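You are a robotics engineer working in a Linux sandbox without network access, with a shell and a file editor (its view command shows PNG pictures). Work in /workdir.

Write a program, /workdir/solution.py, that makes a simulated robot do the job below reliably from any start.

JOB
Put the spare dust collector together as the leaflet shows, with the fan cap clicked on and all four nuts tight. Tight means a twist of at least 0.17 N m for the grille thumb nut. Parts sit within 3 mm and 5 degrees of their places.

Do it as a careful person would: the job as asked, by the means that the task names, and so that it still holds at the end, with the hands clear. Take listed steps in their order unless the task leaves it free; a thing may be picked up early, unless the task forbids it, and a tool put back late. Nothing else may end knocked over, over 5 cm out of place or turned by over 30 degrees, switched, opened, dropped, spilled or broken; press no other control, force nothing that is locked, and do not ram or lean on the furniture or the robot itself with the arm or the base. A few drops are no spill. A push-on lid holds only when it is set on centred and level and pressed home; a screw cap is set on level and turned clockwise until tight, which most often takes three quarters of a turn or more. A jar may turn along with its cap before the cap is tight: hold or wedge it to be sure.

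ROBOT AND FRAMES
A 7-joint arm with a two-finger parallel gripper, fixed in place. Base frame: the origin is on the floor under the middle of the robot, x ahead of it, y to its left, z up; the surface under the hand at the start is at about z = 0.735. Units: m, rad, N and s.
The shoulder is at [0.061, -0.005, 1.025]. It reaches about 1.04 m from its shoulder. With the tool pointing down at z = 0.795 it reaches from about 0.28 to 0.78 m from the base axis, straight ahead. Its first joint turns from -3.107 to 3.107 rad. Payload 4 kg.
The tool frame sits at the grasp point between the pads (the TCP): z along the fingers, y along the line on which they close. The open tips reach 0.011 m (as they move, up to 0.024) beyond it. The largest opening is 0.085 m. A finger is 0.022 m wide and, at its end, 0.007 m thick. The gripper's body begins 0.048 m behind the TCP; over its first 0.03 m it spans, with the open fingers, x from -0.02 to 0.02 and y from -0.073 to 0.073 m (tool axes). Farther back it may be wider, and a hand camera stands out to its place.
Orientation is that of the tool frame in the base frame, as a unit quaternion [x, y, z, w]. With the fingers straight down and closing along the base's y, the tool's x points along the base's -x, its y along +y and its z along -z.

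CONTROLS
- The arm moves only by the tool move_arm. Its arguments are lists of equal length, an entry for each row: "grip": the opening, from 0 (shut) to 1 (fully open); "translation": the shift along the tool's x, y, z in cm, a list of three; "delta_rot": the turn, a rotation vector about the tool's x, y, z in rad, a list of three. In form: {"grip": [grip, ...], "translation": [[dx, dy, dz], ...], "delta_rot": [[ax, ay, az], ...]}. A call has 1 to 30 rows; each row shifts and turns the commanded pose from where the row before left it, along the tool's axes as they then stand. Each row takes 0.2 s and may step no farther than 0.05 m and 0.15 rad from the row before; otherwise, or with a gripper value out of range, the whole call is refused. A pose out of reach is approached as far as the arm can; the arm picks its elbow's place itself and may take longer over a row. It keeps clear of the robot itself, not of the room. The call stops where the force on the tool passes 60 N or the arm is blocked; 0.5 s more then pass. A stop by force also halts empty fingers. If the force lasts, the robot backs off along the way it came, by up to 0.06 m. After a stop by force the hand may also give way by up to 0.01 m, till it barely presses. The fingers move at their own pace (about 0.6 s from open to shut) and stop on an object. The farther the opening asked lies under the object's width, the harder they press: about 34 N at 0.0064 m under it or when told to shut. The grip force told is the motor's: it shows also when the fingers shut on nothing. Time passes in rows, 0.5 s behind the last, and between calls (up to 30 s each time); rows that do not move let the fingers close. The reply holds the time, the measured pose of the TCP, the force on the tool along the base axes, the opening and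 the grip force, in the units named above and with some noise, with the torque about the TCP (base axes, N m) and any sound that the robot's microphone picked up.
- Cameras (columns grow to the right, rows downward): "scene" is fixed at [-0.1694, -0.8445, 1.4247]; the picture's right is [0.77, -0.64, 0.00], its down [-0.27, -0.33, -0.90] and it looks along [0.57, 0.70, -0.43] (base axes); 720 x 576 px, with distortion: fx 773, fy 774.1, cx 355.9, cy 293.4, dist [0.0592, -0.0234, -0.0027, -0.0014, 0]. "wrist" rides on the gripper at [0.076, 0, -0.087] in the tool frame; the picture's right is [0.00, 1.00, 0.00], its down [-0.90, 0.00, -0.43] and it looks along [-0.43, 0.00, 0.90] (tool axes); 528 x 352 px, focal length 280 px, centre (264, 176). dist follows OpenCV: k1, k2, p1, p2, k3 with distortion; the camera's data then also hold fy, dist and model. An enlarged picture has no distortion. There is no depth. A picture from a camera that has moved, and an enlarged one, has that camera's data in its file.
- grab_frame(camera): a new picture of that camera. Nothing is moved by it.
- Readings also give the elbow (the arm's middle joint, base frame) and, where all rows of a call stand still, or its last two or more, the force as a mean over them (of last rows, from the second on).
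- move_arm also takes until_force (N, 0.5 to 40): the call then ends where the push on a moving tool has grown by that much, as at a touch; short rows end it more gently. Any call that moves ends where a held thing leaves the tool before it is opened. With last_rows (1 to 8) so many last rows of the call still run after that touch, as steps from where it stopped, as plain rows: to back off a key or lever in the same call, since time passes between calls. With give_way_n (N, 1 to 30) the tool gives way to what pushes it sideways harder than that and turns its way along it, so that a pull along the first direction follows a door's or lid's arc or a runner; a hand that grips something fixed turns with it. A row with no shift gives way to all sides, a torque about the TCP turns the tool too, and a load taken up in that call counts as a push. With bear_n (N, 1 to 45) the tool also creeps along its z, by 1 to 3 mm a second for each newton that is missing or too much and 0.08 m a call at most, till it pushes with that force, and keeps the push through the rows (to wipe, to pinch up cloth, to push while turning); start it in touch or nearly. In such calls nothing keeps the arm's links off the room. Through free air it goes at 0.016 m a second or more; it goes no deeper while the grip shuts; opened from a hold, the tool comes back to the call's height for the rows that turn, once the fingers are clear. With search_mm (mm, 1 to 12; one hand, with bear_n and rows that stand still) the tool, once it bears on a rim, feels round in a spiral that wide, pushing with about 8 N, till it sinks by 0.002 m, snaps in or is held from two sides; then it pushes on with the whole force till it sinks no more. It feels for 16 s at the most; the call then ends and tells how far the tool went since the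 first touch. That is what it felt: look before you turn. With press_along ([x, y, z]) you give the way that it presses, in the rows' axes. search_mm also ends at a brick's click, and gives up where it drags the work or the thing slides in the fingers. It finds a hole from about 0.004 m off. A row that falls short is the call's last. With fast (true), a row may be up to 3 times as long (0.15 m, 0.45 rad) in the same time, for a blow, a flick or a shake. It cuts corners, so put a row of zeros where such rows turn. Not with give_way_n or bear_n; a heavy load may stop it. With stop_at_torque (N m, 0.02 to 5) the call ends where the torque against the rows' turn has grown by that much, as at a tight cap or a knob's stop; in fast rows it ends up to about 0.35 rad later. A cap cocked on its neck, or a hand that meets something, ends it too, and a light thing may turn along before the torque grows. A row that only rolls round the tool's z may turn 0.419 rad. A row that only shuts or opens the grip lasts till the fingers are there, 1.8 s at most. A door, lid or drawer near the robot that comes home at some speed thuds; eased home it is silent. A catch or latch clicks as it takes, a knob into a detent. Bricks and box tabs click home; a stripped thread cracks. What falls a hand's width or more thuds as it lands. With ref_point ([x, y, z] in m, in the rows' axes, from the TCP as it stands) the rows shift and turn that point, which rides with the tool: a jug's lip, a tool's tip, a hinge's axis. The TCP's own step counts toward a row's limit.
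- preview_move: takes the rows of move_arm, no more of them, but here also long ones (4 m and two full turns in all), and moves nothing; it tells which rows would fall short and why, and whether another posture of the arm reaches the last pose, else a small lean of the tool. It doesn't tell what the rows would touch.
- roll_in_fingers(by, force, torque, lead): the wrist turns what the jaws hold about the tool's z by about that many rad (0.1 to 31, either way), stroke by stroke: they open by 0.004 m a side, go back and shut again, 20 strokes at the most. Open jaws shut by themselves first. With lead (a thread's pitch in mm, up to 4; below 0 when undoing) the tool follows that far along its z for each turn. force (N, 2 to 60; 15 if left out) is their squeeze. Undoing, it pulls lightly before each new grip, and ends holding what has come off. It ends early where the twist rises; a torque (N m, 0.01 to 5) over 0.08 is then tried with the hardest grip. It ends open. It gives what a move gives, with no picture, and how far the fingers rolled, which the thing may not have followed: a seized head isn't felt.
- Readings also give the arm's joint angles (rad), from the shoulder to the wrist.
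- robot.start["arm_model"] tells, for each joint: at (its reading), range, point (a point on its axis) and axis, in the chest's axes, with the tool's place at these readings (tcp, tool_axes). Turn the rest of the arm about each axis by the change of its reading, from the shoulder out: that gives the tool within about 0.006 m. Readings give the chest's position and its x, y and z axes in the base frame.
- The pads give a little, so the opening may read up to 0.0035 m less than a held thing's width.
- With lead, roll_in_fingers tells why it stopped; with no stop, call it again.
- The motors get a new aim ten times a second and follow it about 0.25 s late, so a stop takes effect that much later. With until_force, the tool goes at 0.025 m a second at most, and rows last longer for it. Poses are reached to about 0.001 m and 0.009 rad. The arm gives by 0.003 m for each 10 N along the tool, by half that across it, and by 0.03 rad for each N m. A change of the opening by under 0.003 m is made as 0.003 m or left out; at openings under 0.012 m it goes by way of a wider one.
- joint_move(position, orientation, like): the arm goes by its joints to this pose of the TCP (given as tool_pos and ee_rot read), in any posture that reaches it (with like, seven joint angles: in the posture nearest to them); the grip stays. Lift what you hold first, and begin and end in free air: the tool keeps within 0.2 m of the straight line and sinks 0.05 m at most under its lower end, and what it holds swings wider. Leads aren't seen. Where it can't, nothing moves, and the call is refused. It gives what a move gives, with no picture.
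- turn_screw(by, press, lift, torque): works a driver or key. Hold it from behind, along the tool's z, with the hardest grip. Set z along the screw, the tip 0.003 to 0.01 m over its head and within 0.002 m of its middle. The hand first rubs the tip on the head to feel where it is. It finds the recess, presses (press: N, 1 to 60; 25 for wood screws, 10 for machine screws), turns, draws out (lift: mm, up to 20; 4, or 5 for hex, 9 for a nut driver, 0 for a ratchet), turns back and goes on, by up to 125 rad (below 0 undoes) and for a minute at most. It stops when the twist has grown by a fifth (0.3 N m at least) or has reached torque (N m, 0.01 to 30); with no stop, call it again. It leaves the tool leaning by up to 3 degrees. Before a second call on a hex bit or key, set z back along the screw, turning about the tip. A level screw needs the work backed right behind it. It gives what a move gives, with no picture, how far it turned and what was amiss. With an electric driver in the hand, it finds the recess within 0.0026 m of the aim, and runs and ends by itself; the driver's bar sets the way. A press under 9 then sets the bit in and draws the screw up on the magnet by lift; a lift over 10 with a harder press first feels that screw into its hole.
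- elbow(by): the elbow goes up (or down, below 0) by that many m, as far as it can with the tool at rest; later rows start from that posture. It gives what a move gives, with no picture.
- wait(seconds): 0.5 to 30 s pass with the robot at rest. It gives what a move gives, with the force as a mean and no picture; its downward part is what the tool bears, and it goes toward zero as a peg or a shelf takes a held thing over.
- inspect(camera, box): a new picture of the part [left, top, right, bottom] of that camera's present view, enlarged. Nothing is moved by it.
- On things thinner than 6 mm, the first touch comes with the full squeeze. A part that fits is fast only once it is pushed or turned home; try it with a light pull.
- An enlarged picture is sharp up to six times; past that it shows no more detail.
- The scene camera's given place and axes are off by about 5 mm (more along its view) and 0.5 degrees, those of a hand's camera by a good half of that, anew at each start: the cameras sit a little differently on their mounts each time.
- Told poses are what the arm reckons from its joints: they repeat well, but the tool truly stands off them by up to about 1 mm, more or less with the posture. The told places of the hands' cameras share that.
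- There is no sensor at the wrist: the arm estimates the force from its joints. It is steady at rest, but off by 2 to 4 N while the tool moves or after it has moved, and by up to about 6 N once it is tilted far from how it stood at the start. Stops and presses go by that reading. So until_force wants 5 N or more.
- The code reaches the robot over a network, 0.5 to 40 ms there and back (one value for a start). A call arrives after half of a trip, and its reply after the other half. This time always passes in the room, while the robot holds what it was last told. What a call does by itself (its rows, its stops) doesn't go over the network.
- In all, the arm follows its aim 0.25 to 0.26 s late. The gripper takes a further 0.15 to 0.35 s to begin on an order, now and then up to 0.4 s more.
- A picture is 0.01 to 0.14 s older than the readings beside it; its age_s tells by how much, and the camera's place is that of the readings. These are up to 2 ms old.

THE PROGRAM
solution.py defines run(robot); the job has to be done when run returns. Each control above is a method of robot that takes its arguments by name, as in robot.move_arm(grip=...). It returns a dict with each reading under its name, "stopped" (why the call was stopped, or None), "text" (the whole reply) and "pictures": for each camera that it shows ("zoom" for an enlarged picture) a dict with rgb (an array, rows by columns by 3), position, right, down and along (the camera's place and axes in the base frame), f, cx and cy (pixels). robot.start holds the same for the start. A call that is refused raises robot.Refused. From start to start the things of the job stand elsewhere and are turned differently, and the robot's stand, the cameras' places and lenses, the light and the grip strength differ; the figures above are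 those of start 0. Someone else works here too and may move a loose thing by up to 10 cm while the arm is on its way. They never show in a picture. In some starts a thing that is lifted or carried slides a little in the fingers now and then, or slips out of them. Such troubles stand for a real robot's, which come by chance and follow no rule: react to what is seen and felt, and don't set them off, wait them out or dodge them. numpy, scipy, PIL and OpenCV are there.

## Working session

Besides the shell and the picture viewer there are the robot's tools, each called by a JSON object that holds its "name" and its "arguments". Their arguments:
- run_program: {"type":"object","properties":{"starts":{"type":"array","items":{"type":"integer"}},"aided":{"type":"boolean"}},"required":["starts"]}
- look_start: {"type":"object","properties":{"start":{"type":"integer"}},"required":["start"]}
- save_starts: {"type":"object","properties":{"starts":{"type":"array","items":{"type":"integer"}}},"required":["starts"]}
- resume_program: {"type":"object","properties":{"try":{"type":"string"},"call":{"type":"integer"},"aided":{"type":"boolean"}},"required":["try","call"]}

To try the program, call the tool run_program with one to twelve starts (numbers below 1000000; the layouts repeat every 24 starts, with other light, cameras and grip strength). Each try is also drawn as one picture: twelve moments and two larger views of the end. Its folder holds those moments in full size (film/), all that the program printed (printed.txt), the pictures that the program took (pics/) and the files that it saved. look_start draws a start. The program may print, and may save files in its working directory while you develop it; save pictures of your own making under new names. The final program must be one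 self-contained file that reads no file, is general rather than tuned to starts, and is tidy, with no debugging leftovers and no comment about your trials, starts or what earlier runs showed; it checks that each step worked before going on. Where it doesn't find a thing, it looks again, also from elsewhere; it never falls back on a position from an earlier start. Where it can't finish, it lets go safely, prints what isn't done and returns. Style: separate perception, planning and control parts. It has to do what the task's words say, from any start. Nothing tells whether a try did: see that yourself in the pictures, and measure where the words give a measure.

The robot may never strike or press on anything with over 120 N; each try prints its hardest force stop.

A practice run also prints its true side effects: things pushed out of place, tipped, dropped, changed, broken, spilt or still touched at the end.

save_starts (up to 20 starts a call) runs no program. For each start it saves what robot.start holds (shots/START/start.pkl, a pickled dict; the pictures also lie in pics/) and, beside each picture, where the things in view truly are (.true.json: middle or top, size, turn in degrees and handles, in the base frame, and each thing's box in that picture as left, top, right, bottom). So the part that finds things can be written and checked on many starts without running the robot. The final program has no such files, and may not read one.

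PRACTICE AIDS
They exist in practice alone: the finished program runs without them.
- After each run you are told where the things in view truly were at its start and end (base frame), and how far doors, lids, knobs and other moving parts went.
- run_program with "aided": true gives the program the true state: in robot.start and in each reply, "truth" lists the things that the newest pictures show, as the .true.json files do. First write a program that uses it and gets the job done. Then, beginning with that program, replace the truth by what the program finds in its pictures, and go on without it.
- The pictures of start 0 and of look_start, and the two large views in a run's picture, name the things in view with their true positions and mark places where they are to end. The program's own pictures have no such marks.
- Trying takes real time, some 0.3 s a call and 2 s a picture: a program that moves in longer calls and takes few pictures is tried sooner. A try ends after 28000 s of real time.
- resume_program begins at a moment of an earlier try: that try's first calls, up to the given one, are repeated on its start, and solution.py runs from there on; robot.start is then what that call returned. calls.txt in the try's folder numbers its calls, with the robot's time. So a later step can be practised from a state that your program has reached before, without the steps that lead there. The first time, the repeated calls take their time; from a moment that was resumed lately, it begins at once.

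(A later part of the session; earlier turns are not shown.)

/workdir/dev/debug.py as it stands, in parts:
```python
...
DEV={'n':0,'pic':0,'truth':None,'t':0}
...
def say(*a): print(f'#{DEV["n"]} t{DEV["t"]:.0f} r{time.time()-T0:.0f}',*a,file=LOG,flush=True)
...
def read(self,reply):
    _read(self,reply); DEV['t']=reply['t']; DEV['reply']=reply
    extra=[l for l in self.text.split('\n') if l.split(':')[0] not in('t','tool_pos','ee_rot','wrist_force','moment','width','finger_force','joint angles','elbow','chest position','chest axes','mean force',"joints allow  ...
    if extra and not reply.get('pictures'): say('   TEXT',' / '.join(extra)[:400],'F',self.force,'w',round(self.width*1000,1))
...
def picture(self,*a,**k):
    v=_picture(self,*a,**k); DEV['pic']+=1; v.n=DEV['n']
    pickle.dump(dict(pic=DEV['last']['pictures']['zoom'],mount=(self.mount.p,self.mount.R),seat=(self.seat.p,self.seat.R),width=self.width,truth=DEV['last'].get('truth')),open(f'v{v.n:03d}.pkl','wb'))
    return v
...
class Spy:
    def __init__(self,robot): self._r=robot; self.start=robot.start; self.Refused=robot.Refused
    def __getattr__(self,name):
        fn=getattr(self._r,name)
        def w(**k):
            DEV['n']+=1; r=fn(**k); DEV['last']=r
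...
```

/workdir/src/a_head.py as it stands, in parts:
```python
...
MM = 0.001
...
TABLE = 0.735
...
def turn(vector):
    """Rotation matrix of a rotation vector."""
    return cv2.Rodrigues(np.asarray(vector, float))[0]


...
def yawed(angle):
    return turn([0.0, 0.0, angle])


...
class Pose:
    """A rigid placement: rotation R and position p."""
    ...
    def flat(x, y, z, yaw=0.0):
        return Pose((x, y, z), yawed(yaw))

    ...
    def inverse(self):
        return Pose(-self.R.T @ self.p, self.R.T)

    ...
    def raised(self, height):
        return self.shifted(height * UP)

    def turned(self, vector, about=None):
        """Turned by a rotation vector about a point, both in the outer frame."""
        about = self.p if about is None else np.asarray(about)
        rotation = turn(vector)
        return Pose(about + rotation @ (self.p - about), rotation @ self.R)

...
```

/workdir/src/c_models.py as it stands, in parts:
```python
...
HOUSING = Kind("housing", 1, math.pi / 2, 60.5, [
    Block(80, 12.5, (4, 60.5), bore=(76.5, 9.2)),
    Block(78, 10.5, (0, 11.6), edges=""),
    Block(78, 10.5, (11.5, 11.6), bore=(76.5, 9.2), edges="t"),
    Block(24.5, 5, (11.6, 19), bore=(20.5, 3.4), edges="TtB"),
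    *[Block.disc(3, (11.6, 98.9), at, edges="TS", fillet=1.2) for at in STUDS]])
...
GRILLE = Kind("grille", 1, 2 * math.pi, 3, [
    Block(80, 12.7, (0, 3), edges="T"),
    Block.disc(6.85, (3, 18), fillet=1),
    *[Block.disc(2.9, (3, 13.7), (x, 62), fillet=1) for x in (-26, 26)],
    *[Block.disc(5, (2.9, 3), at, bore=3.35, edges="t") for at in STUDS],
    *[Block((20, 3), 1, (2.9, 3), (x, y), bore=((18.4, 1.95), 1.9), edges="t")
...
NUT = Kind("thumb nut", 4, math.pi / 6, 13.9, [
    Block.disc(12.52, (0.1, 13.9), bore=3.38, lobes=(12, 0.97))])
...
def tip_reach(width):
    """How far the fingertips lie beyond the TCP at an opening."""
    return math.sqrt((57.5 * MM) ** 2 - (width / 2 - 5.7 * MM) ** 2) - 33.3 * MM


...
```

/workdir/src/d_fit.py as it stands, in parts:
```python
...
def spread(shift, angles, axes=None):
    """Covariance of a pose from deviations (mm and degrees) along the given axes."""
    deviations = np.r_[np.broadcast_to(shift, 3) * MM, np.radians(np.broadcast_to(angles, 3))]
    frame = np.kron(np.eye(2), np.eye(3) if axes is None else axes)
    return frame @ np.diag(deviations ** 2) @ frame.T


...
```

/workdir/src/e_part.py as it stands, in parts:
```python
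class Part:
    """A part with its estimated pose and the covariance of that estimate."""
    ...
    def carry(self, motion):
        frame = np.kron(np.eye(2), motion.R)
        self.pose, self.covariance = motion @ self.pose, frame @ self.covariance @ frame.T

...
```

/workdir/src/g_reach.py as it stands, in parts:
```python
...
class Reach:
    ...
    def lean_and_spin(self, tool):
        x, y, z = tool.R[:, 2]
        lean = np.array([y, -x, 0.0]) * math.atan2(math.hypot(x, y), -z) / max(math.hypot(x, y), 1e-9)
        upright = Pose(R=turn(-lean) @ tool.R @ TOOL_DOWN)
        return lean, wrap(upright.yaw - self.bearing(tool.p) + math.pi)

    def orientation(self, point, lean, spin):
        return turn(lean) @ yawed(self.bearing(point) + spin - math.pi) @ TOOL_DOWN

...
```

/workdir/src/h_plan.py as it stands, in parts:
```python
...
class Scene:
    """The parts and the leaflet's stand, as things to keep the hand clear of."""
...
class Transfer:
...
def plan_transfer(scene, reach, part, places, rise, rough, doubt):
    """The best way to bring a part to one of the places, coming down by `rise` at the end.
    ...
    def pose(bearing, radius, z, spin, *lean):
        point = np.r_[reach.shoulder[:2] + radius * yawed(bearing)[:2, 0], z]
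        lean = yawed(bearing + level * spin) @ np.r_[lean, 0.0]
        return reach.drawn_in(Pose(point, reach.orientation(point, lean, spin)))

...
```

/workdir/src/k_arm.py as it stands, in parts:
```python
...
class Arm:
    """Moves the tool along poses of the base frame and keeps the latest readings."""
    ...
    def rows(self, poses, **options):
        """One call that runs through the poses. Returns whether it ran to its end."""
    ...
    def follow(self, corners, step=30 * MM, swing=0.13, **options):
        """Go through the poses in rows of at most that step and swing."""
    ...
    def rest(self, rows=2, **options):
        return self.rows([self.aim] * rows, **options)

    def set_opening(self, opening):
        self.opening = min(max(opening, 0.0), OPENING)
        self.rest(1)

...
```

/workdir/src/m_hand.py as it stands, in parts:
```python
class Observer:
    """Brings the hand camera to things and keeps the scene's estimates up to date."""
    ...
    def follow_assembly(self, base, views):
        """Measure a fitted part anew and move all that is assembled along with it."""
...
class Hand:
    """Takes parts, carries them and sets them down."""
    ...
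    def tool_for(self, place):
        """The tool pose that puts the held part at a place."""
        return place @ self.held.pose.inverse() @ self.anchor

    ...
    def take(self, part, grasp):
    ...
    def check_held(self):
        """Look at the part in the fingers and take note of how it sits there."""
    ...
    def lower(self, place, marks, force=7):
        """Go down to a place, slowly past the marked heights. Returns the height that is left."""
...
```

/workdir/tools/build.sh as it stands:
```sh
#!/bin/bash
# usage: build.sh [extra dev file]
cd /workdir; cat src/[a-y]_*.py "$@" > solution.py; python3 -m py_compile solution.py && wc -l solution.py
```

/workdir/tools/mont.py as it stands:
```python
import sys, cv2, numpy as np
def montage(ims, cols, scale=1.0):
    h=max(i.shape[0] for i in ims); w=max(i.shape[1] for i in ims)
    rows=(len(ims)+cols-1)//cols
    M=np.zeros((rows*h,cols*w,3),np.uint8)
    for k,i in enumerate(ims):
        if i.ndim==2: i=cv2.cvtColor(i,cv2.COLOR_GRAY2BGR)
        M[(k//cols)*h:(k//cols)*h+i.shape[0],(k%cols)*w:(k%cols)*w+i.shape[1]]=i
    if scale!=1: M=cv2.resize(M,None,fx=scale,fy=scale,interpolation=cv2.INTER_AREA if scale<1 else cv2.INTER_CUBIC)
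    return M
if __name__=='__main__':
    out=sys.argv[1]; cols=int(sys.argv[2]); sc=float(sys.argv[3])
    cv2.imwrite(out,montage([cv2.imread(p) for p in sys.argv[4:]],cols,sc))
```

```bash
cd /workdir && tail -n +20 runs/011_start19/log.txt | cut -c1-260
```

```text
#36 t48 r89 take fan wheel pitch 0 skew 0 at [0. 0.] w 25.6 ff 30.0 in-hand offset [ 0.24 -1.47 -0.78] [-0.32 -0.42 -0.26] q [ 0.38  1.05 -0.19  0.98  0.18  1.12  0.03]
#38 t51 r95   match v38 fan wheel: sup 0.71 share 0.70 d [-0.05 -0.07 -0.13] [-0.29 -0.16  0.06] surprise 0.7 [623.5 64.8 70.4 y-87.5 t0.5]
#39 t51 r96   match v39 motor: sup 0.95 share 0.18 d [0.51 0.11 0.12] [-0.19 -0.   -0.32] surprise 0.4 [623.7 65.0 11.4 y-88.0 t0.2]
#42 t56 r111 lower left -1.4 F [-0.2  0.3  1. ] lateral [-0.12 -0.12]
#43 t56 r112   match v43 fan wheel: sup 0.69 share 0.66 d [-0.2   0.02 -0.34] [0.05 0.06 0.1 ] surprise 0.8 [623.3 65.0 29.7 y-87.9 t0.3]
#46 t59 r116   match v46 fan wheel: sup 0.73 share 0.88 d [ 0.16 -0.3  -1.57] [-0.08  0.18 -0.02] surprise 2.4 [623.8 64.8 29.7 y-88.0 t0.2]
#46 t59 r116 TRUTH [(' wheel', [0.623, 0.064, 0.775], [0.766, 0.783], 0)]
#48 t62 r120   match v48 fan cap: sup 0.96 share 1.00 d [-0.09  0.12 -0.2 ] [0.39 3.64 0.01] surprise 1.7 [516.6 230.2 3.8 y-50.0 t3.7]
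#51 t66 r127   match v51 fan cap: sup 0.94 share 1.00 d [ 0.31 -0.26  0.35] [-0.25 -2.09  0.02] surprise 2.0 [517.3 229.9 4.2 y-50.0 t0.4]
#54 t68 r135   match v54 fan cap: sup 1.00 share 0.53 d [ 0.26 -0.08 -0.88] [-0.36 -0.17  0.  ] surprise 2.1 [517.3 229.6 21.8 y-50.2 t0.9]
#54 t68 r135 take fan cap pitch 0 skew 0 at [0. 0.] w 18.8 ff 30.0 in-hand offset [ 0.23  0.14 -2.32] [ 0.56 -0.25 -0.  ] q [ 0.34  0.81 -0.19  1.57  0.17  0.81 -0.16]
#56 t71 r141   match v56 fan cap: sup 1.00 share 0.53 d [-0.13 -0.05 -0.41] [-0.15  0.25  0.  ] surprise 0.7 [624.1 64.3 73.4 y-57.9 t0.3]
#57 t71 r141   match v57 motor: sup 0.86 share 0.17 d [0.21 0.06 0.03] [0.28 0.39 0.04] surprise 0.7 [623.8 65.2 11.3 y-87.9 t0.5]
#60 t76 r150 lower left 2.0 F [-2.   1.3  4.7] lateral [0.33 0.28]
#61 t76 r151   match v61 fan cap: sup 0.98 share 0.52 d [-0.24 -0.07 -0.4 ] [ 0.89 -0.74  0.02] surprise 0.7 [624.1 65.2 49.9 y-57.9 t1.2]
#62 t77 r155 press 15 [0.37 0.2  1.78] [-4.3  1.2 12.6]
#63 t79 r159    TEXT heard: snap F [-8.1 -0.2 20.1] w 18.8
#63 t79 r159 press 30 [ 0.12 -0.01  0.68] [-8.1 -0.2 20.1]
#64 t80 r164 press 45 [ 0.22 -0.01  0.58] [-10.8  -0.7  26.6]
#67 t84 r170   match v67 fan cap: sup 0.96 share 1.00 d [ 0.23 -0.05  0.52] [-0.36  0.06  0.01] surprise 0.5 [624.1 65.1 48.8 y-57.9 t0.4]
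#67 t84 r170 TRUTH [('an cap', [0.624, 0.065, 0.789], [0.784, 0.794], 0)]
#69 t86 r174   match v69 spacer sleeve: sup 0.96 share 1.00 d [ 0.14 -0.32 -0.42] [-0.14 -0.18 -0.  ] surprise 0.4 [709.2 -134.4 3.6 y167.0 t0.2]
#72 t89 r178   match v72 spacer sleeve: sup 0.88 share 1.00 d [0.07 0.02 0.44] [0.16 0.28 0.01] surprise 0.5 [709.1 -134.3 4.1 y167.0 t0.2]
#75 t92 r187   match v75 spacer sleeve: sup 0.85 share 0.62 d [-0.66  0.21 -0.65] [ 0.78 -0.13 -0.  ] surprise 1.4 [708.9 -134.1 23.4 y167.1 t0.5]
#75 t92 r187 take spacer sleeve pitch 0 skew 0 at [0. 0.] w 16.0 ff 27.3 in-hand offset [-0.13 -0.16  0.35] [-0.26 -0.22 -0.  ] q [-0.21  1.05 -0.03  0.86  0.03  1.22 -0.04]
#77 t95 r193   match v77 spacer sleeve: sup 0.85 share 0.62 d [-0.18 -0.   -0.24] [0.43 0.04 0.  ] surprise 0.4 [682.9 129.1 112.1 y-178.2 t0.5]
#78 t95 r194   match v78 housing: sup 0.90 share 0.62 d [-0.25 -0.19 -0.05] [-0.06 -0.09  0.26] surprise 0.5 [623.7 64.9 -0.2 y2.3 t0.1]
#81 t102 r208 lower left -2.1 F [-0.4  2.   1.8] lateral [ 0.64 -0.55]
#82 t102 r209   match v82 spacer sleeve: sup 0.84 share 0.28 d [ 0.02 -0.02 -0.99] [ 0.41 -1.28  0.01] surprise 2.7 [683.3 128.1 23.8 y-177.7 t1.4]
#85 t105 r212   match v85 spacer sleeve: sup 0.94 share 0.67 d [ 0.18  0.78 -0.68] [-0.  -1.6 -0. ] surprise 2.0 [683.0 129.1 10.6 y-177.7 t1.6]
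#85 t105 r212 TRUTH [('sleeve', [0.681, 0.129, 0.771], [0.746, 0.796], 0)]
#87 t108 r216   match v87 spacer sleeve: sup 0.95 share 1.00 d [-0.02 -0.35 -0.66] [-0.11 -0.12 -0.  ] surprise 0.4 [769.0 -237.4 3.3 y39.0 t0.2]
#90 t111 r219   match v90 spacer sleeve: sup 0.89 share 1.00 d [ 0.   -0.46  0.57] [0.15 0.21 0.  ] surprise 2.0 [768.9 -237.8 4.0 y39.0 t0.2]
#93 t114 r226   match v93 spacer sleeve: sup 0.86 share 0.65 d [-0.11  0.08 -0.3 ] [ 0.73 -0.33 -0.06] surprise 0.6 [769.0 -237.7 23.7 y39.1 t0.7]
#93 t114 r226 take spacer sleeve pitch 9 skew 0 at [0. 0.] w 16.0 ff 25.7 in-hand offset [ 0.17 -0.01  0.82] [ 0.19 -0.2  -0.02] q [-0.32  1.18 -0.    0.59  0.01  1.22 -0.04]
#95 t118 r234   match v95 spacer sleeve: sup 0.90 share 0.65 d [-0.26  0.08 -0.66] [ 0.31 -0.1  -0.06] surprise 0.8 [560.9 124.5 110.2 y62.1 t0.4]
#96 t118 r234   match v96 housing: sup 0.87 share 0.54 d [ 0.18  0.36 -0.01] [-0.04 -0.05  0.  ] surprise 0.3 [623.9 65.3 -0.2 y2.3 t0.1]
#99 t125 r249 lower left -1.5 F [-1.2  2.4  1.7] lateral [ 0.14 -0.43]
#100 t125 r250   match v100 spacer sleeve: sup 0.87 share 0.54 d [0.03 0.01 0.55] [ 0.06  0.59 -0.03] surprise 1.2 [560.5 123.4 25.4 y62.1 t0.5]
#103 t128 r255   match v103 spacer sleeve: sup 0.97 share 0.91 d [ 0.38 -0.37  0.61] [0.07 0.21 0.  ] surprise 0.9 [560.7 123.4 11.8 y62.3 t0.2]
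#103 t128 r255 TRUTH [('sleeve', [0.56, 0.123, 0.771], [0.746, 0.796], 0)]
#105 t130 r258   match v105 spacer sleeve: sup 0.96 share 1.00 d [ 0.41 -0.05 -1.71] [-0.12 -0.18 -0.01] surprise 0.8 [735.5 -52.1 -1.7 y-99.0 t0.2]
#108 t134 r263   match v108 spacer sleeve: sup 0.89 share 1.00 d [ 0.43 -0.33  1.42] [-0.05 -0.61  0.  ] surprise 1.6 [736.2 -52.4 0.1 y-99.0 t0.7]
#111 t136 r267   match v111 spacer sleeve: sup 0.85 share 0.60 d [-0.3  -0.    0.34] [0.55 0.3  0.02] surprise 1.4 [735.1 -51.9 20.3 y-99.0 t0.6]
#111 t136 r267 take spacer sleeve pitch 0 skew 0 at [0. 0.] w 16.0 ff 26.6 in-hand offset [-0.03 -0.9   1.4 ] [-0.07  0.16  0.  ] q [-0.09  1.1  -0.02  0.76  0.02  1.27 -0.09]
#113 t139 r273   match v113 spacer sleeve: sup 0.81 share 0.61 d [-0.3   0.02 -0.35] [ 0.1   0.14 -0.  ] surprise 0.6 [565.3 1.7 111.0 y-87.7 t0.2]
#114 t139 r274   match v114 housing: sup 0.90 share 0.48 d [-0.58 -0.21 -0.42] [ 0.12  0.05 -0.02] surprise 0.9 [623.2 65.2 -0.7 y2.3 t0.1]
#117 t146 r284 lower left -1.7 F [-0.7 -0.3  2.7] lateral [ 0.37 -0.07]
#118 t146 r285   match v118 spacer sleeve: sup 0.90 share 0.49 d [ 0.59 -0.03  1.32] [ 0.1   0.86 -0.01] surprise 1.8 [565.2 1.8 26.2 y-87.7 t0.8]
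#121 t148 r290   match v121 spacer sleeve: sup 0.95 share 0.91 d [1.01 0.04 1.26] [-0.04  0.37  0.01] surprise 1.4 [565.6 1.7 12.2 y-87.7 t0.3]
#121 t148 r290 TRUTH [('sleeve', [0.565, 0.002, 0.771], [0.746, 0.796], 0)]
#123 t151 r294   match v123 spacer sleeve: sup 0.92 share 1.00 d [-0.06 -0.02 -0.87] [-0.12 -0.14  0.03] surprise 0.3 [636.0 -223.1 3.1 y59.0 t0.2]
#126 t154 r297   match v126 spacer sleeve: sup 0.94 share 1.00 d [ 0.02 -0.63  0.62] [0.14 0.26 0.01] surprise 2.6 [635.9 -223.6 3.9 y59.0 t0.2]
#129 t157 r304   match v129 spacer sleeve: sup 0.97 share 0.63 d [-0.18 -0.15 -0.4 ] [-0.16  0.04 -0.  ] surprise 0.7 [635.6 -223.2 23.6 y59.1 t0.3]
#129 t157 r304 take spacer sleeve pitch 0 skew 0 at [0. 0.] w 16.0 ff 26.4 in-hand offset [-0.22  0.07  0.25] [-0.13  0.05  0.  ] q [-0.34  0.94  0.06  1.11 -0.05  1.09 -0.14]
#131 t160 r310   match v131 spacer sleeve: sup 0.87 share 0.63 d [ 0.26 -0.05  0.34] [-0.27  0.1  -0.04] surprise 0.6 [686.2 7.2 111.2 y92.1 t0.3]
#132 t160 r310   match v132 housing: sup 0.91 share 0.52 d [-0.08 -0.05  0.01] [ 0.02 -0.04 -0.04] surprise 0.2 [623.2 65.1 -0.5 y2.3 t0.1]
#135 t167 r322 lower left -1.4 F [-0.2  0.9  0.3] lateral [-0.27  0.45]
#136 t167 r323   match v136 spacer sleeve: sup 0.90 share 0.32 d [ 0.64 -0.01  0.04] [-0.17 -1.13 -0.01] surprise 2.6 [687.3 6.9 25.2 y92.5 t1.3]
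#139 t170 r328   match v139 spacer sleeve: sup 0.97 share 0.68 d [0.65 0.43 0.38] [ 0.02 -1.09  0.  ] surprise 1.5 [687.7 6.9 11.4 y92.3 t1.1]
#139 t170 r328 TRUTH [('sleeve', [0.686, 0.007, 0.771], [0.746, 0.796], 0)]
#141 t174 r333   match v141 filter frame: sup 0.96 share 0.75 d [0.85 0.83 0.09] [ 0.05 -0.14 -0.07] surprise 1.2 [695.9 448.8 4.1 y-90.1 t0.2]
#144 t178 r338   match v144 filter frame: sup 0.89 share 0.57 d [-0.21  0.22 -0.03] [ 0.09  0.13 -0.01] surprise 1.5 [695.6 449.1 4.1 y-90.1 t0.2]
#147 t180 r344   match v147 filter frame: sup 0.89 share 0.59 d [-0.18 -0.26 -0.4 ] [0.06 0.03 0.08] surprise 1.2 [696.0 448.2 23.2 y-90.0 t0.1]
#147 t180 r345 take filter frame pitch 18 skew 0 at [0. 0.] w 4.0 ff 35.1 in-hand offset [ 0.21 -0.41  0.19] [-0.02  0.04  0.07] q [ 0.71  1.22  0.08  0.6   0.14  1.08 -0.75]
#149 t185 r353   match v149 filter frame: sup 0.84 share 0.59 d [ 0.02 -0.19 -0.12] [-0.12 -0.06  0.03] surprise 1.0 [623.0 64.5 111.0 y2.3 t0.2]
#151 t186 r356   match v151 housing: sup 0.82 share 0.14 d [0.52 0.43 0.06] [-0.05  0.12  0.04] surprise 0.5 [623.6 65.4 -0.4 y2.3 t0.1]
#151 t186 r356 base [623.7 65.4 -0.5 y2.3 t0.0]
#153 t188 r360   match v153 housing: sup 0.91 share 0.09 d [ 0.46 -0.7   0.48] [ 0.05 -0.27 -0.09] surprise 1.3 [624.4 64.8 -0.0 y2.2 t0.3]
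#153 t188 r360 base [624.2 64.8 -0.2 y2.3 t0.1]
#156 t193 r373 lower left -0.4 F [-0.1 -0.2  2.2] lateral [0.52 0.02]
#157 t193 r374   match v157 filter frame: sup 0.76 share 0.57 d [ 0.02 -0.14 -0.07] [-0.01 -0.06  0.03] surprise 0.7 [624.5 64.9 60.8 y2.3 t0.2]
#160 t196 r381   match v160 filter frame: sup 0.83 share 0.61 d [ 0.2   0.06 -0.36] [ 0.1   0.15 -0.02] surprise 0.8 [624.2 64.8 60.9 y2.3 t0.1]
#160 t196 r381 TRUTH [(' frame', [0.624, 0.065, 0.807], [0.796, 0.819], 0)]
#162 t199 r386   match v162 filter: sup 0.99 share 0.77 d [ 0.52 -0.13  0.16] [-0.13  0.13  0.19] surprise 0.6 [419.5 373.8 0.2 y4.2 t0.2]
#165 t204 r391   match v165 filter: sup 0.99 share 1.00 d [ 0.2   0.14 -0.14] [ 0.39 -0.12 -0.  ] surprise 1.4 [419.7 374.1 0.0 y4.2 t0.3]
#168 t206 r395   match v168 filter: sup 0.97 share 0.91 d [ 0.2  0.1 -0.2] [0.16 0.21 0.01] surprise 0.9 [420.2 373.6 20.5 y4.2 t0.3]
#168 t206 r395 take filter pitch 0 skew 0 at [0. 0.] w 40.1 ff 18.1 in-hand offset [0.17 0.02 0.6 ] [0.31 0.12 0.01] q [ 0.56  0.84 -0.41  1.57  0.43  0.82  0.5 ]
#170 t210 r403   match v170 filter: sup 0.98 share 0.91 d [ 0.03 -0.03 -0.15] [-0.   -0.06 -0.01] surprise 0.5 [587.7 61.9 110.2 y2.4 t0.3]
#171 t210 r404   match v171 filter frame: sup 0.83 share 0.56 d [ 0.2  -0.13 -0.61] [0.06 0.08 0.05] surprise 1.2 [624.2 64.6 60.7 y2.3 t0.1]
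#174 t214 r418 lower left 0.2 F [-1.9 -0.3  4.8] lateral [0.39 0.27]
#175 t214 r419   match v175 filter: sup 0.96 share 0.83 d [ 0.   -0.04 -0.15] [-0.12  0.14 -0.05] surprise 0.6 [588.6 63.5 65.8 y2.4 t0.3]
#178 t217 r430   match v178 filter: sup 0.98 share 0.93 d [0.12 0.3  0.55] [0.3  0.2  0.22] surprise 1.2 [588.3 63.6 66.3 y2.5 t0.3]
#178 t217 r430 TRUTH [('filter', [0.588, 0.063, 0.809], [0.801, 0.818], 0)]
#180 t223 r439   match v180 filter: sup 1.00 share 0.77 d [ 0.01 -0.26  0.26] [-0.14 -0.16  0.12] surprise 0.3 [553.0 -365.3 4.3 y0.1 t0.2]
#183 t227 r444   match v183 filter: sup 0.97 share 1.00 d [-0.02  0.06  0.09] [-0.01  0.18  0.02] surprise 0.4 [553.0 -365.2 4.3 y0.1 t0.2]
#186 t230 r450   match v186 filter: sup 0.97 share 0.91 d [-0.2   0.23 -0.58] [ 0.07 -0.08  0.05] surprise 1.4 [551.8 -365.2 24.5 y0.3 t0.2]
#186 t230 r450 take filter pitch 0 skew 0 at [0. 0.] w 40.1 ff 17.4 in-hand offset [-0.17  0.08 -0.35] [-0.07 -0.05  0.04] q [-0.51  0.97  0.27  1.17 -0.26  1.03 -0.76]
#188 t236 r465   match v188 filter: sup 0.96 share 0.91 d [ 0.04 -0.15 -0.13] [ 0.17  0.01 -0.02] surprise 0.7 [659.3 66.4 109.9 y-177.5 t0.3]
#189 t236 r466   match v189 filter frame: sup 0.80 share 0.43 d [0.33 0.16 0.06] [0.08 0.04 0.04] surprise 0.4 [624.5 64.8 60.9 y2.4 t0.1]
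#192 t240 r479 lower left 0.2 F [-1.3 -0.3  3.8] lateral [ 0.15 -0.16]
#193 t240 r480   match v193 filter: sup 0.97 share 0.84 d [ 0.03 -0.09 -0.06] [ 0.06 -0.11 -0.02] surprise 0.5 [660.7 66.3 65.9 y-177.6 t0.3]
#196 t243 r494   match v196 filter: sup 0.97 share 0.93 d [-1.03  0.09  0.07] [0.33 0.12 0.07] surprise 2.0 [659.5 66.4 66.0 y-177.6 t0.4]
#196 t243 r494 TRUTH [('filter', [0.659, 0.066, 0.809], [0.801, 0.818], 0)]
#198 t248 r501   match v198 grille: sup 0.98 share 0.81 d [ 0.2  -0.27  0.64] [-0.13 -0.09  0.12] surprise 0.4 [695.2 -348.3 12.6 y-89.9 t0.2]
#201 t252 r507   match v201 grille: sup 0.98 share 0.74 d [-0.4 -0.3 -0.4] [0.02 0.05 0.03] surprise 2.4 [694.8 -348.6 12.2 y-89.9 t0.1]
#204 t255 r516   match v204 grille: sup 0.98 share 0.71 d [-0.22 -0.04 -0.48] [ 0.04 -0.02  0.1 ] surprise 1.3 [694.7 -349.0 32.0 y-89.9 t0.2]
#204 t255 r516 take grille pitch 4 skew 0 at [0. 0.] w 14.1 ff 32.3 in-hand offset [ 0.36  0.14 -0.99] [-0.01  0.06  0.09] q [-0.46  1.21  0.12  0.57 -0.1   1.29 -0.26]
#206 t259 r526   match v206 grille: sup 0.95 share 0.71 d [-0.03 -0.14 -0.23] [-0.05  0.06  0.  ] surprise 0.9 [624.9 64.7 110.4 y2.1 t0.3]
#208 t260 r529   match v208 filter frame: sup 0.88 share 0.16 d [-1.3   0.33 -0.06] [-0.01 -0.05  0.  ] surprise 0.5 [623.2 65.2 60.8 y2.4 t0.1]
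#208 t260 r529 base [623.2 65.2 60.8 y2.4 t0.1]
#210 t262 r534   match v210 filter frame: sup 0.92 share 0.16 d [-0.31 -0.89  0.34] [ 0.14 -0.07 -0.08] surprise 0.8 [622.9 64.3 61.2 y2.3 t0.2]
#210 t262 r534 base [622.9 64.3 61.0 y2.3 t0.1]
#213 t267 r554 lower left -0.3 F [-0.3  0.4  2.6] lateral [0.3  0.09]
#214 t267 r555   match v214 grille: sup 0.96 share 0.67 d [-0.02 -0.05 -0.11] [-0.1   0.05  0.17] surprise 1.0 [622.9 64.2 84.0 y2.4 t0.2]
#217 t270 r569   match v217 grille: sup 0.95 share 0.81 d [ 0.73  0.18 -0.06] [-0.1   0.06  0.04] surprise 1.4 [623.6 64.5 84.0 y2.3 t0.0]
#217 t270 r569 TRUTH [('grille', [0.623, 0.064, 0.828], [0.819, 0.837], 0)]
#219 t272 r573   match v219 wrist rest: sup 1.00 share 1.00 d [0.42 0.33 0.66] [ 0.72 -0.08 -0.09] surprise 0.7 [763.4 282.5 4.7 y-90.1 t0.7]
#222 t276 r579   match v222 wrist rest: sup 0.83 share 1.00 d [0.11 0.18 0.38] [-0.56  0.32 -0.03] surprise 1.4 [763.5 282.5 5.0 y-90.1 t0.3]
#225 t279 r588   match v225 wrist rest: sup 0.97 share 0.86 d [ 0.19 -0.58  0.35] [-0.38  3.68  0.5 ] surprise 3.0 [763.5 282.2 25.6 y-90.8 t1.0]
#225 t279 r588 take wrist rest pitch 15 skew -5 at [0. 0.] w 30.8 ff 33.3 in-hand offset [ 0.72 -0.36 -1.62] [-2.99 -0.83  0.44] q [ 0.18  1.27 -0.44  0.56  0.2   1.18  1.21]
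#227 t284 r600   match v227 wrist rest: sup 0.93 share 0.87 d [-0.18 -0.18 -0.36] [ 0.46  0.68 -0.  ] surprise 1.5 [386.7 37.7 19.9 y-119.6 t1.0]
#228 t286 r605 lower left 0.5 F [-1.   1.5  6.3] lateral [ 0.16 -0.46]
#232 t291 r614   match v232 wrist rest: sup 1.00 share 0.83 d [-0.47 -0.06 -0.11] [0.17 0.05 0.13] surprise 0.2 [387.4 37.0 0.4 y-119.8 t0.2]
#235 t295 r621   match v235 wrist rest: sup 0.96 share 1.00 d [0.28 0.11 0.26] [ 0.37 -0.21 -0.03] surprise 1.3 [387.8 37.2 0.7 y-119.8 t0.5]
#238 t298 r628   match v238 wrist rest: sup 0.94 share 0.78 d [0.27 0.03 0.17] [ 0.28 -0.06  0.18] surprise 0.8 [388.0 37.1 21.1 y-119.9 t0.6]
#238 t298 r628 take wrist rest pitch 0 skew 0 at [0. 0.] w 30.0 ff 30.1 in-hand offset [-0.06  0.18  0.57] [-0.05  0.34  0.13] q [-0.12  0.56 -0.3   2.22  0.41  0.4   0.53]
#240 t301 r636   match v240 wrist rest: sup 0.91 share 0.78 d [ 0.02  0.   -0.  ] [ 0.01 -0.18  0.04] surprise 0.4 [620.8 126.3 112.8 y-177.6 t0.5]
#241 t301 r638   match v241 grille: sup 0.94 share 0.59 d [ 0.05  0.07 -0.36] [-0.17 -0.   -0.01] surprise 0.9 [622.9 64.3 83.7 y2.3 t0.1]
#244 t306 r652 lower left 0.9 F [-1.7 -0.2  5. ] lateral [ 0.05 -0.17]
#245 t306 r653   match v245 wrist rest: sup 0.89 share 0.78 d [-0.05 -0.   -0.32] [ 0.23  0.36 -0.07] surprise 1.2 [620.8 126.0 87.3 y-177.7 t0.4]
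#248 t309 r668   match v248 wrist rest: sup 0.96 share 1.00 d [ 0.29 -0.35  1.17] [ 0.26 -1.14  0.1 ] surprise 2.4 [621.0 126.0 88.0 y-177.6 t1.2]
#248 t309 r668 TRUTH [('t rest', [0.621, 0.126, 0.834], [0.822, 0.846], 0)]
#250 t312 r672   match v250 thumb nut: sup 0.93 share 1.00 d [ 0.13 -0.75  0.67] [-0.72  0.33  0.45] surprise 0.9 [576.1 -203.8 4.7 y-88.5 t0.8]
#253 t316 r676   match v253 thumb nut: sup 0.93 share 1.00 d [0.46 0.06 0.01] [ 0.32 -0.33  0.02] surprise 1.4 [576.6 -203.7 4.5 y-88.6 t0.2]
#256 t319 r680   match v256 thumb nut: sup 1.00 share 0.70 d [ 0.17 -0.24 -0.02] [ 0.88 -0.28  0.11] surprise 1.0 [575.8 -204.7 24.2 y-88.4 t0.2]
#256 t319 r680 take thumb nut pitch 0 skew 0 at [0. 0.] w 24.9 ff 29.2 in-hand offset [ 0.33  0.71 -0.71] [0.09 0.29 0.04] q [-0.41  0.85 -0.06  1.44  0.08  0.85  0.08]
#258 t322 r686   match v258 thumb nut: sup 0.97 share 0.70 d [ 0.03 -0.01 -0.04] [0.99 0.03 0.  ] surprise 0.7 [680.9 127.3 110.7 y-57.8 t0.9]
#259 t322 r687   match v259 grille: sup 0.94 share 0.32 d [ 0.21 -0.32 -0.05] [ 0.02 -0.   -0.01] surprise 0.2 [623.1 64.1 83.7 y2.3 t0.1]
#262 t327 r698    TEXT stopped in row 11: the force on the tool changed by as much as was asked; the commanded pose now lies on the row's line, as far along as the tool got F [0.3 0.6 1.2] w 24.9
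#262 t327 r698 lower left 6.0 F [0.3 0.6 1.2] lateral [0.22 0.9 ]
#263 t327 r698   match v263 thumb nut: sup 0.97 share 0.68 d [ 0.2   0.03 -0.04] [ 0.27 -0.16  0.5 ] surprise 1.2 [682.2 127.9 92.7 y-57.4 t0.7]
#266 t330 r705   match v266 thumb nut: sup 0.92 share 1.00 d [0.88 0.73 6.77] [ 0.13 -0.28  0.53] surprise 5.9 [682.5 128.2 93.6 y-57.2 t0.4]
#266 t330 r705 TRUTH [('mb nut', [0.682, 0.128, 0.835], [0.828, 0.842], 0)]
```

View /workdir/runs/011_start19/film.png

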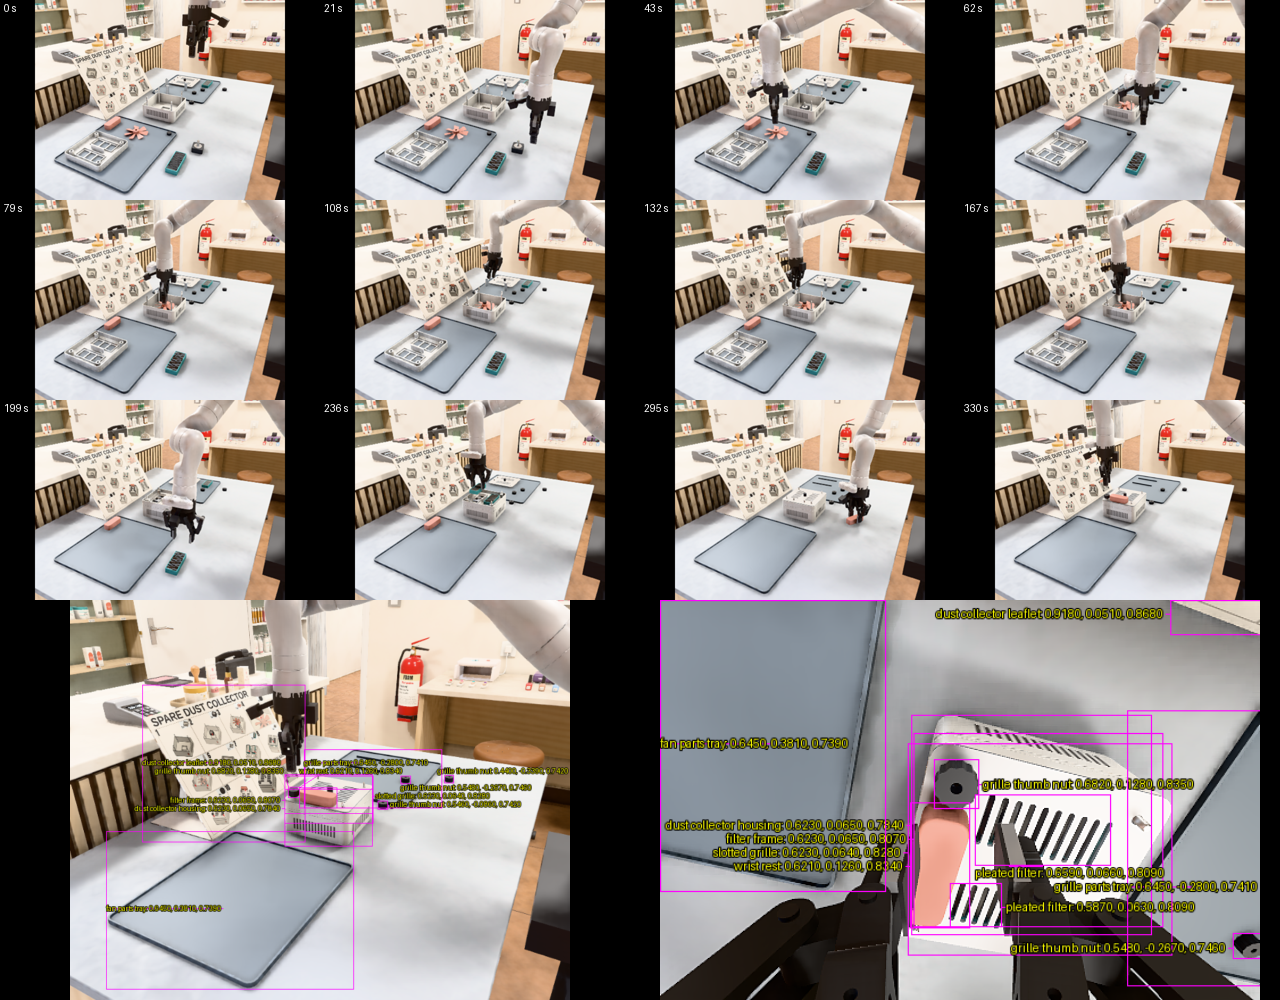

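```bash
cd /workdir
cd runs/011_start19 && python3 ../../tools/mont.py ../../view/a.png 4 0.75 m034*.jpg m039*.jpg m046*.jpg m057*.jpg m061*.jpg m078*.jpg m082*.jpg m151*.jpg m153*.jpg m157*.jpg m171*.jpg m208*.jpg m225*.jpg m259*.jpg m263*.jpg m266*.jpg 2>&1 | tail -1; ls m03*.jpg; du -sh .; sed -n 255,270p calls.txt
```

```text
AttributeError: 'NoneType' object has no attribute 'shape'
m030_wheel.jpg
m033_wheel.jpg
m036_wheel.jpg
m038_wheel.jpg
m039_motor.jpg
89M	.
255 318.8 s move_arm
256 318.8 s inspect
257 322.5 s move_arm
258 322.5 s inspect
259 322.7 s inspect
260 323.7 s move_arm
261 324.4 s move_arm
262 327.1 s move_arm
263 327.2 s inspect
264 328.6 s move_arm
265 330.0 s move_arm
266 330.0 s inspect
```

```bash
cd /workdir && ls runs/011_start19/pics | head -8; cat runs/011_start19/pics/$(ls runs/011_start19/pics | grep json | head -3 | tail -1); df -h . | tail -1; cat > solution.py <<'EOF'
import numpy as np, time
def run(robot):
    print(robot.start.keys())
    def show(r):
        print(round(time.time()-t0),' | '.join(l for l in r['text'].split('\n') if l.split(':')[0] not in ('elbow','chest position','chest axes')))
    t0=time.time()
    def look():
        r=robot.inspect(camera='wrist',box=[180,150,348,262])
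        print([(t['centre'],t['yaw'],t['foot_top_z']) for t in r['truth'] if 'nut' in t['name'] or 'housing' in t['name']])
    show(robot.wait(seconds=0.5)); look()
    show(robot.roll_in_fingers(by=6.28,lead=1.0,torque=0.22)); look()
    show(robot.roll_in_fingers(by=6.28,lead=1.0,torque=0.22)); look()
EOF
```

```text
000_scene.json
000_scene.png
000_wrist.json
000_wrist.png
002_zoom.json
002_zoom.png
005_zoom.json
005_zoom.png
{"position": [0.5158, 0.161, 1.0469], "right": [0.6639, 0.7478, -0.0051], "down": [0.5611, -0.4936, 0.6644], "along": [0.4944, -0.4439, -0.7473], "f": 447.2, "cx": 264.0, "cy": 281.6, "age_s": 0.045}/dev/vda        252G  1.7G   80G   2% /
```

{"name": "resume_program", "arguments": {"try": "011_start19", "call": 263, "aided": true}}

```text
start 19: the program ran to its end; ended at 391 s after 6 calls; force stops 0; side effects: dc nut0 is still touched; picture: runs/012_start19/film.png
truly, at the start (base frame, m): dust collector housing middle [0.623, 0.065, 0.784], turned 2.0 degrees; fan motor middle [0.383, 0.267, 0.757], turned -81.0 degrees; fan wheel middle [0.639, 0.284, 0.747], turned -56.0 degrees; spacer sleeve middle [0.709, -0.134, 0.764], turned 167.0 degrees; spacer sleeve middle [0.769, -0.237, 0.764], turned 39.0 degrees; spacer sleeve middle [0.735, -0.052, 0.76], turned -99.0 degrees; spacer sleeve middle [0.636, -0.223, 0.764], turned 59.0 degrees; filter frame middle [0.695, 0.448, 0.75], turned -90.0 degrees; pleated filter middle [0.419, 0.374, 0.743], turned 4.0 degrees; pleated filter middle [0.553, -0.365, 0.747], turned 0.0 degrees; slotted grille middle [0.695, -0.348, 0.756], turned -90.0 degrees; wrist rest middle [0.763, 0.282, 0.751], turned -90.0 degrees; fan cap middle [0.517, 0.23, 0.744], turned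 -50.0 degrees; grille thumb nut middle [0.576, -0.203, 0.746], turned -89.0 degrees; grille thumb nut middle [0.546, -0.086, 0.742], turned 57.0 degrees; grille thumb nut middle [0.44, -0.339, 0.742], turned -147.0 degrees
truly, at the end (base frame, m): dust collector housing middle [0.621, 0.047, 0.784], turned -2.0 degrees; filter frame middle [0.621, 0.047, 0.807], turned -2.0 degrees; pleated filter middle [0.585, 0.049, 0.809], turned -2.0 degrees; pleated filter middle [0.657, 0.046, 0.809], turned 178.0 degrees; slotted grille middle [0.621, 0.046, 0.828], turned -2.0 degrees; wrist rest middle [0.621, 0.099, 0.834], turned 157.0 degrees; grille thumb nut middle [0.685, 0.105, 0.834], turned 54.0 degrees; grille thumb nut middle [0.546, -0.086, 0.742], turned 57.0 degrees; grille thumb nut middle [0.44, -0.339, 0.742], turned -147.0 degrees; grille thumb nut middle [0.548, -0.267, 0.746], turned 16.0 degrees; dust collector leaflet middle [0.918, 0.051, 0.868], turned -89.0 degrees; fan parts tray middle [0.645, 0.381, 0.739], turned -90.0 degrees; grille parts tray middle [0.645, -0.28, 0.741], turned -90.0 degrees
dict_keys(['stopped', 'text', 't', 'tool_pos', 'ee_rot', 'wrist_force', 'moment', 'width', 'finger_force', 'joint angles', 'elbow', 'chest position', 'chest axes', '3.52 times; it has an f, cx and cy of its own', 'truth', 'pictures', 'arm_model'])
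9 t: 328.2 | tool_pos: [0.6812, 0.1285, 0.8565] | ee_rot: [0.989, 0.149, -0.001, 0.003] | wrist_force: [1.0, 2.2, 1.1] | mean force: [1.0, 1.8, 0.98] | moment: [0.1, -0.25, -0.03] | width: 0.0249 | finger_force: 30.3 | joint angles: [0.127, 0.951, -0.19, 0.974, 0.171, 1.232, 0.002]
[([0.623, 0.065, 0.784], 2.0, [0.735, 0.834]), ([0.682, 0.128, 0.835], -57.0, [0.828, 0.842]), ([0.546, -0.086, 0.742], 57.0, [0.735, 0.749]), ([0.44, -0.339, 0.742], -147.0, [0.735, 0.749])]
240 t: 388.4 | tool_pos: [0.6803, 0.128, 0.8652] | ee_rot: [0.349, 0.937, -0.011, 0.002] | wrist_force: [0.1, 0.0, 0.7] | mean force: [0.24, -0.1, 1.65] | moment: [0.06, -0.18, -0.03] | width: 0.0 | finger_force: 31.0 | joint angles: [-0.002, 1.002, -0.564, 0.946, 0.503, 1.318, 1.962] | fingers rolled: 3.875 | strokes: 5 | stopped: the grip shut on nothing
[([0.621, 0.047, 0.784], -2.0, [0.735, 0.834]), ([0.685, 0.105, 0.834], 54.0, [0.827, 0.841]), ([0.546, -0.086, 0.742], 57.0, [0.735, 0.749]), ([0.44, -0.339, 0.742], -147.0, [0.735, 0.749])]
248 t: 390.5 | tool_pos: [0.6803, 0.128, 0.8652] | ee_rot: [0.349, 0.937, -0.011, 0.002] | wrist_force: [0.1, 0.1, 0.8] | mean force: [0.16, 0.08, 0.71] | moment: [0.05, -0.2, -0.02] | width: 0.0 | finger_force: 30.9 | joint angles: [-0.002, 1.002, -0.564, 0.946, 0.503, 1.318, 1.962] | fingers rolled: 0.0 | strokes: 0 | stopped: the jaws are shut, and hold nothing
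[([0.621, 0.047, 0.784], -2.0, [0.735, 0.834]), ([0.685, 0.105, 0.834], 54.0, [0.827, 0.841]), ([0.546, -0.086, 0.742], 57.0, [0.735, 0.749]), ([0.44, -0.339, 0.742], -147.0, [0.735, 0.749])]
```

```bash
cd /workdir; ls runs | tail -2; cat runs/012*/printed.txt
```

```text
011_start19
012_start19
dict_keys(['stopped', 'text', 't', 'tool_pos', 'ee_rot', 'wrist_force', 'moment', 'width', 'finger_force', 'joint angles', 'elbow', 'chest position', 'chest axes', '3.52 times; it has an f, cx and cy of its own', 'truth', 'pictures', 'arm_model'])
9 t: 328.2 | tool_pos: [0.6812, 0.1285, 0.8565] | ee_rot: [0.989, 0.149, -0.001, 0.003] | wrist_force: [1.0, 2.2, 1.1] | mean force: [1.0, 1.8, 0.98] | moment: [0.1, -0.25, -0.03] | width: 0.0249 | finger_force: 30.3 | joint angles: [0.127, 0.951, -0.19, 0.974, 0.171, 1.232, 0.002]
[([0.623, 0.065, 0.784], 2.0, [0.735, 0.834]), ([0.682, 0.128, 0.835], -57.0, [0.828, 0.842]), ([0.546, -0.086, 0.742], 57.0, [0.735, 0.749]), ([0.44, -0.339, 0.742], -147.0, [0.735, 0.749])]
240 t: 388.4 | tool_pos: [0.6803, 0.128, 0.8652] | ee_rot: [0.349, 0.937, -0.011, 0.002] | wrist_force: [0.1, 0.0, 0.7] | mean force: [0.24, -0.1, 1.65] | moment: [0.06, -0.18, -0.03] | width: 0.0 | finger_force: 31.0 | joint angles: [-0.002, 1.002, -0.564, 0.946, 0.503, 1.318, 1.962] | fingers rolled: 3.875 | strokes: 5 | stopped: the grip shut on nothing
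[([0.621, 0.047, 0.784], -2.0, [0.735, 0.834]), ([0.685, 0.105, 0.834], 54.0, [0.827, 0.841]), ([0.546, -0.086, 0.742], 57.0, [0.735, 0.749]), ([0.44, -0.339, 0.742], -147.0, [0.735, 0.749])]
248 t: 390.5 | tool_pos: [0.6803, 0.128, 0.8652] | ee_rot: [0.349, 0.937, -0.011, 0.002] | wrist_force: [0.1, 0.1, 0.8] | mean force: [0.16, 0.08, 0.71] | moment: [0.05, -0.2, -0.02] | width: 0.0 | finger_force: 30.9 | joint angles: [-0.002, 1.002, -0.564, 0.946, 0.503, 1.318, 1.962] | fingers rolled: 0.0 | strokes: 0 | stopped: the jaws are shut, and hold nothing
[([0.621, 0.047, 0.784], -2.0, [0.735, 0.834]), ([0.685, 0.105, 0.834], 54.0, [0.827, 0.841]), ([0.546, -0.086, 0.742], 57.0, [0.735, 0.749]), ([0.44, -0.339, 0.742], -147.0, [0.735, 0.749])]
```

```bash
cd /workdir
python3 - <<'EOF'
p='/workdir/dev/debug.py'
s=open(p).read()
s=s.replace('''pickle.dump(dict(pic=DEV['last']['pictures']['zoom'],''','''pickle.dump(dict(pic={k:x for k,x in DEV['last']['pictures']['zoom'].items() if k!='rgb'},''')
s=s.replace('''    def __init__(self,robot): self._r=robot; self.start=robot.start; self.Refused=robot.Refused
''','''    def __init__(self,robot):
        self._r=robot; self.start=dict(robot.start); self.Refused=robot.Refused
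        if 'wrist' not in self.start.get('pictures',{}): self.start['pictures']={'wrist':dict(rgb=np.zeros((352,528,3)),f=279.5,cx=264.,cy=176.)}
''')
open(p,'w').write(s)
EOF
cat > dev/phys2.py <<'EOF'

def run(robot):
    arm=Arm(robot); scene=Scene(); obs=Observer(arm,scene); hand=Hand(arm,scene,obs); reach=arm.reach
    arm.mount=Pose(np.array([1.39,3.9,1.68])*MM,turn(np.array([-3.66,-1.66,0.62])*MM)); arm.opening=arm.width
    H=Part(HOUSING,Pose.flat(0.6232,0.0647,TABLE,math.radians(2.3)),spread(1,1)); G=Part(GRILLE,H.pose.raised(0.084),spread(1,1)); H.fitted=G.fitted=True
    nut=Part(NUT,Pose.flat(0.576,-0.2037,0.739,math.radians(-88.6)),spread(1,1))
    scene.parts=[H,G,nut]
    seat=G.pose@Pose(np.array([61,61,3])*MM)
    T=plan_transfer(scene,reach,nut,[seat@Pose(R=yawed(k*math.pi/6)) for k in range(12)],0.024,False,lambda t,g:0)
    hand.take(nut,T.grasp)
    def spun(tool,spin): return Pose(tool.p,reach.orientation(tool.p,np.zeros(3),spin))
    tool=hand.tool_for(T.place); place=T.place.turned([0,0,2.6-reach.lean_and_spin(tool)[1]]); local=G.pose.inverse()@place
    hand.carry(place.raised(0.024)); hand.check_held()
    obs.follow_assembly(G,[arm.picture(G.pose(G.kind.skin),5*MM)])
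    place=G.pose@local
    arm.follow([hand.tool_for(place.raised(0.024))]); arm.follow([hand.tool_for(place.raised(0.017))])
    left=hand.lower(place,[0.0115,0.006])
    def st(tag): say(tag,'spin %.2f'%reach.lean_and_spin(arm.pose)[1],'p',(arm.pose.p-place.p)*1000,'F',arm.force,'M',arm.moment,'w %.1f'%(arm.width*1000),DEV['reply']['finger_force'],'q',arm.joints)
    def look():
        v=arm.picture(nut.pose(nut.kind.skin),8*MM)
        say('TRUTH',[(t['name'][-6:],t['centre'],t['foot_top_z'],t['yaw']) for t in DEV['truth'] if 'hous' in t['name'] or 'nut' in t['name'] and t['centre'][2]>0.8])
    def roll(angle,swing,**k):
        n=math.ceil(abs(angle)/swing)
        ok=True
        for j in range(0,n,30):
            a=arm.aim; ok=arm.rows([a@Pose(R=yawed(angle*(i+1)/n)) for i in range(min(30,n-j))],**k)
            if not ok: break
        return ok
    arm.follow([arm.aim.raised(-1*MM)]); st('pressed'); look()
    low=np.r_[place.p[:2],place.p[2]+3.5*MM+tip_reach(0.025)]
    for k in range(10):
        ok=roll(5.2,0.41,stop_at_torque=0.1); st(f'stroke {k} {ok}'); look()
        if not ok: break
        arm.set_opening(0.032); arm.follow([Pose(low,arm.aim.R)]); roll(-5.236,0.41); st('back')
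        arm.set_opening(0.0215); st('shut')
    arm.rest(3); st('rest')
    for k in range(6):
        roll(0.05,0.0125); arm.rest(3); st('tighten')
    look()
    arm.set_opening(0.032); arm.rest(3); st('open'); look()
    arm.follow([arm.aim.raised(0.04)])
EOF
tools/build.sh dev/debug.py dev/phys2.py
```

```text
1277 solution.py
```

{"name": "resume_program", "arguments": {"try": "011_start19", "call": 216, "aided": true}}

```text
start 19: the program ran to its end; ended at 313 s after 36 calls; force stops 0; side effects: none; picture: runs/013_start19/film.png
truly, at the start (base frame, m): dust collector housing middle [0.623, 0.065, 0.784], turned 2.0 degrees; fan motor middle [0.383, 0.267, 0.757], turned -81.0 degrees; fan wheel middle [0.639, 0.284, 0.747], turned -56.0 degrees; spacer sleeve middle [0.709, -0.134, 0.764], turned 167.0 degrees; spacer sleeve middle [0.769, -0.237, 0.764], turned 39.0 degrees; spacer sleeve middle [0.735, -0.052, 0.76], turned -99.0 degrees; spacer sleeve middle [0.636, -0.223, 0.764], turned 59.0 degrees; filter frame middle [0.695, 0.448, 0.75], turned -90.0 degrees; pleated filter middle [0.419, 0.374, 0.743], turned 4.0 degrees; pleated filter middle [0.553, -0.365, 0.747], turned 0.0 degrees; slotted grille middle [0.695, -0.348, 0.756], turned -90.0 degrees; wrist rest middle [0.763, 0.282, 0.751], turned -90.0 degrees; fan cap middle [0.517, 0.23, 0.744], turned -50.0 degrees; grille thumb nut middle [0.576, -0.203, 0.746], turned -89.0 degrees; grille thumb nut middle [0.546, -0.086, 0.742], turned 57.0 degrees; grille thumb nut middle [0.44, -0.339, 0.742], turned -147.0 degrees
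truly, at the end (base frame, m): dust collector housing middle [0.623, 0.065, 0.784], turned 2.0 degrees; filter frame middle [0.622, 0.065, 0.807], turned 2.0 degrees; pleated filter middle [0.587, 0.063, 0.809], turned 2.0 degrees; pleated filter middle [0.659, 0.066, 0.809], turned -178.0 degrees; slotted grille middle [0.622, 0.065, 0.828], turned 2.0 degrees; wrist rest middle [0.763, 0.282, 0.751], turned -90.0 degrees; grille thumb nut middle [0.682, 0.129, 0.834], turned -16.0 degrees; grille thumb nut middle [0.546, -0.086, 0.742], turned 57.0 degrees; grille thumb nut middle [0.44, -0.339, 0.742], turned -147.0 degrees; grille thumb nut middle [0.548, -0.267, 0.746], turned 16.0 degrees; dust collector leaflet middle [0.918, 0.051, 0.868], turned -89.0 degrees; fan parts tray middle [0.645, 0.381, 0.739], turned -90.0 degrees; grille parts tray middle [0.645, -0.28, 0.741], turned -90.0 degrees
```

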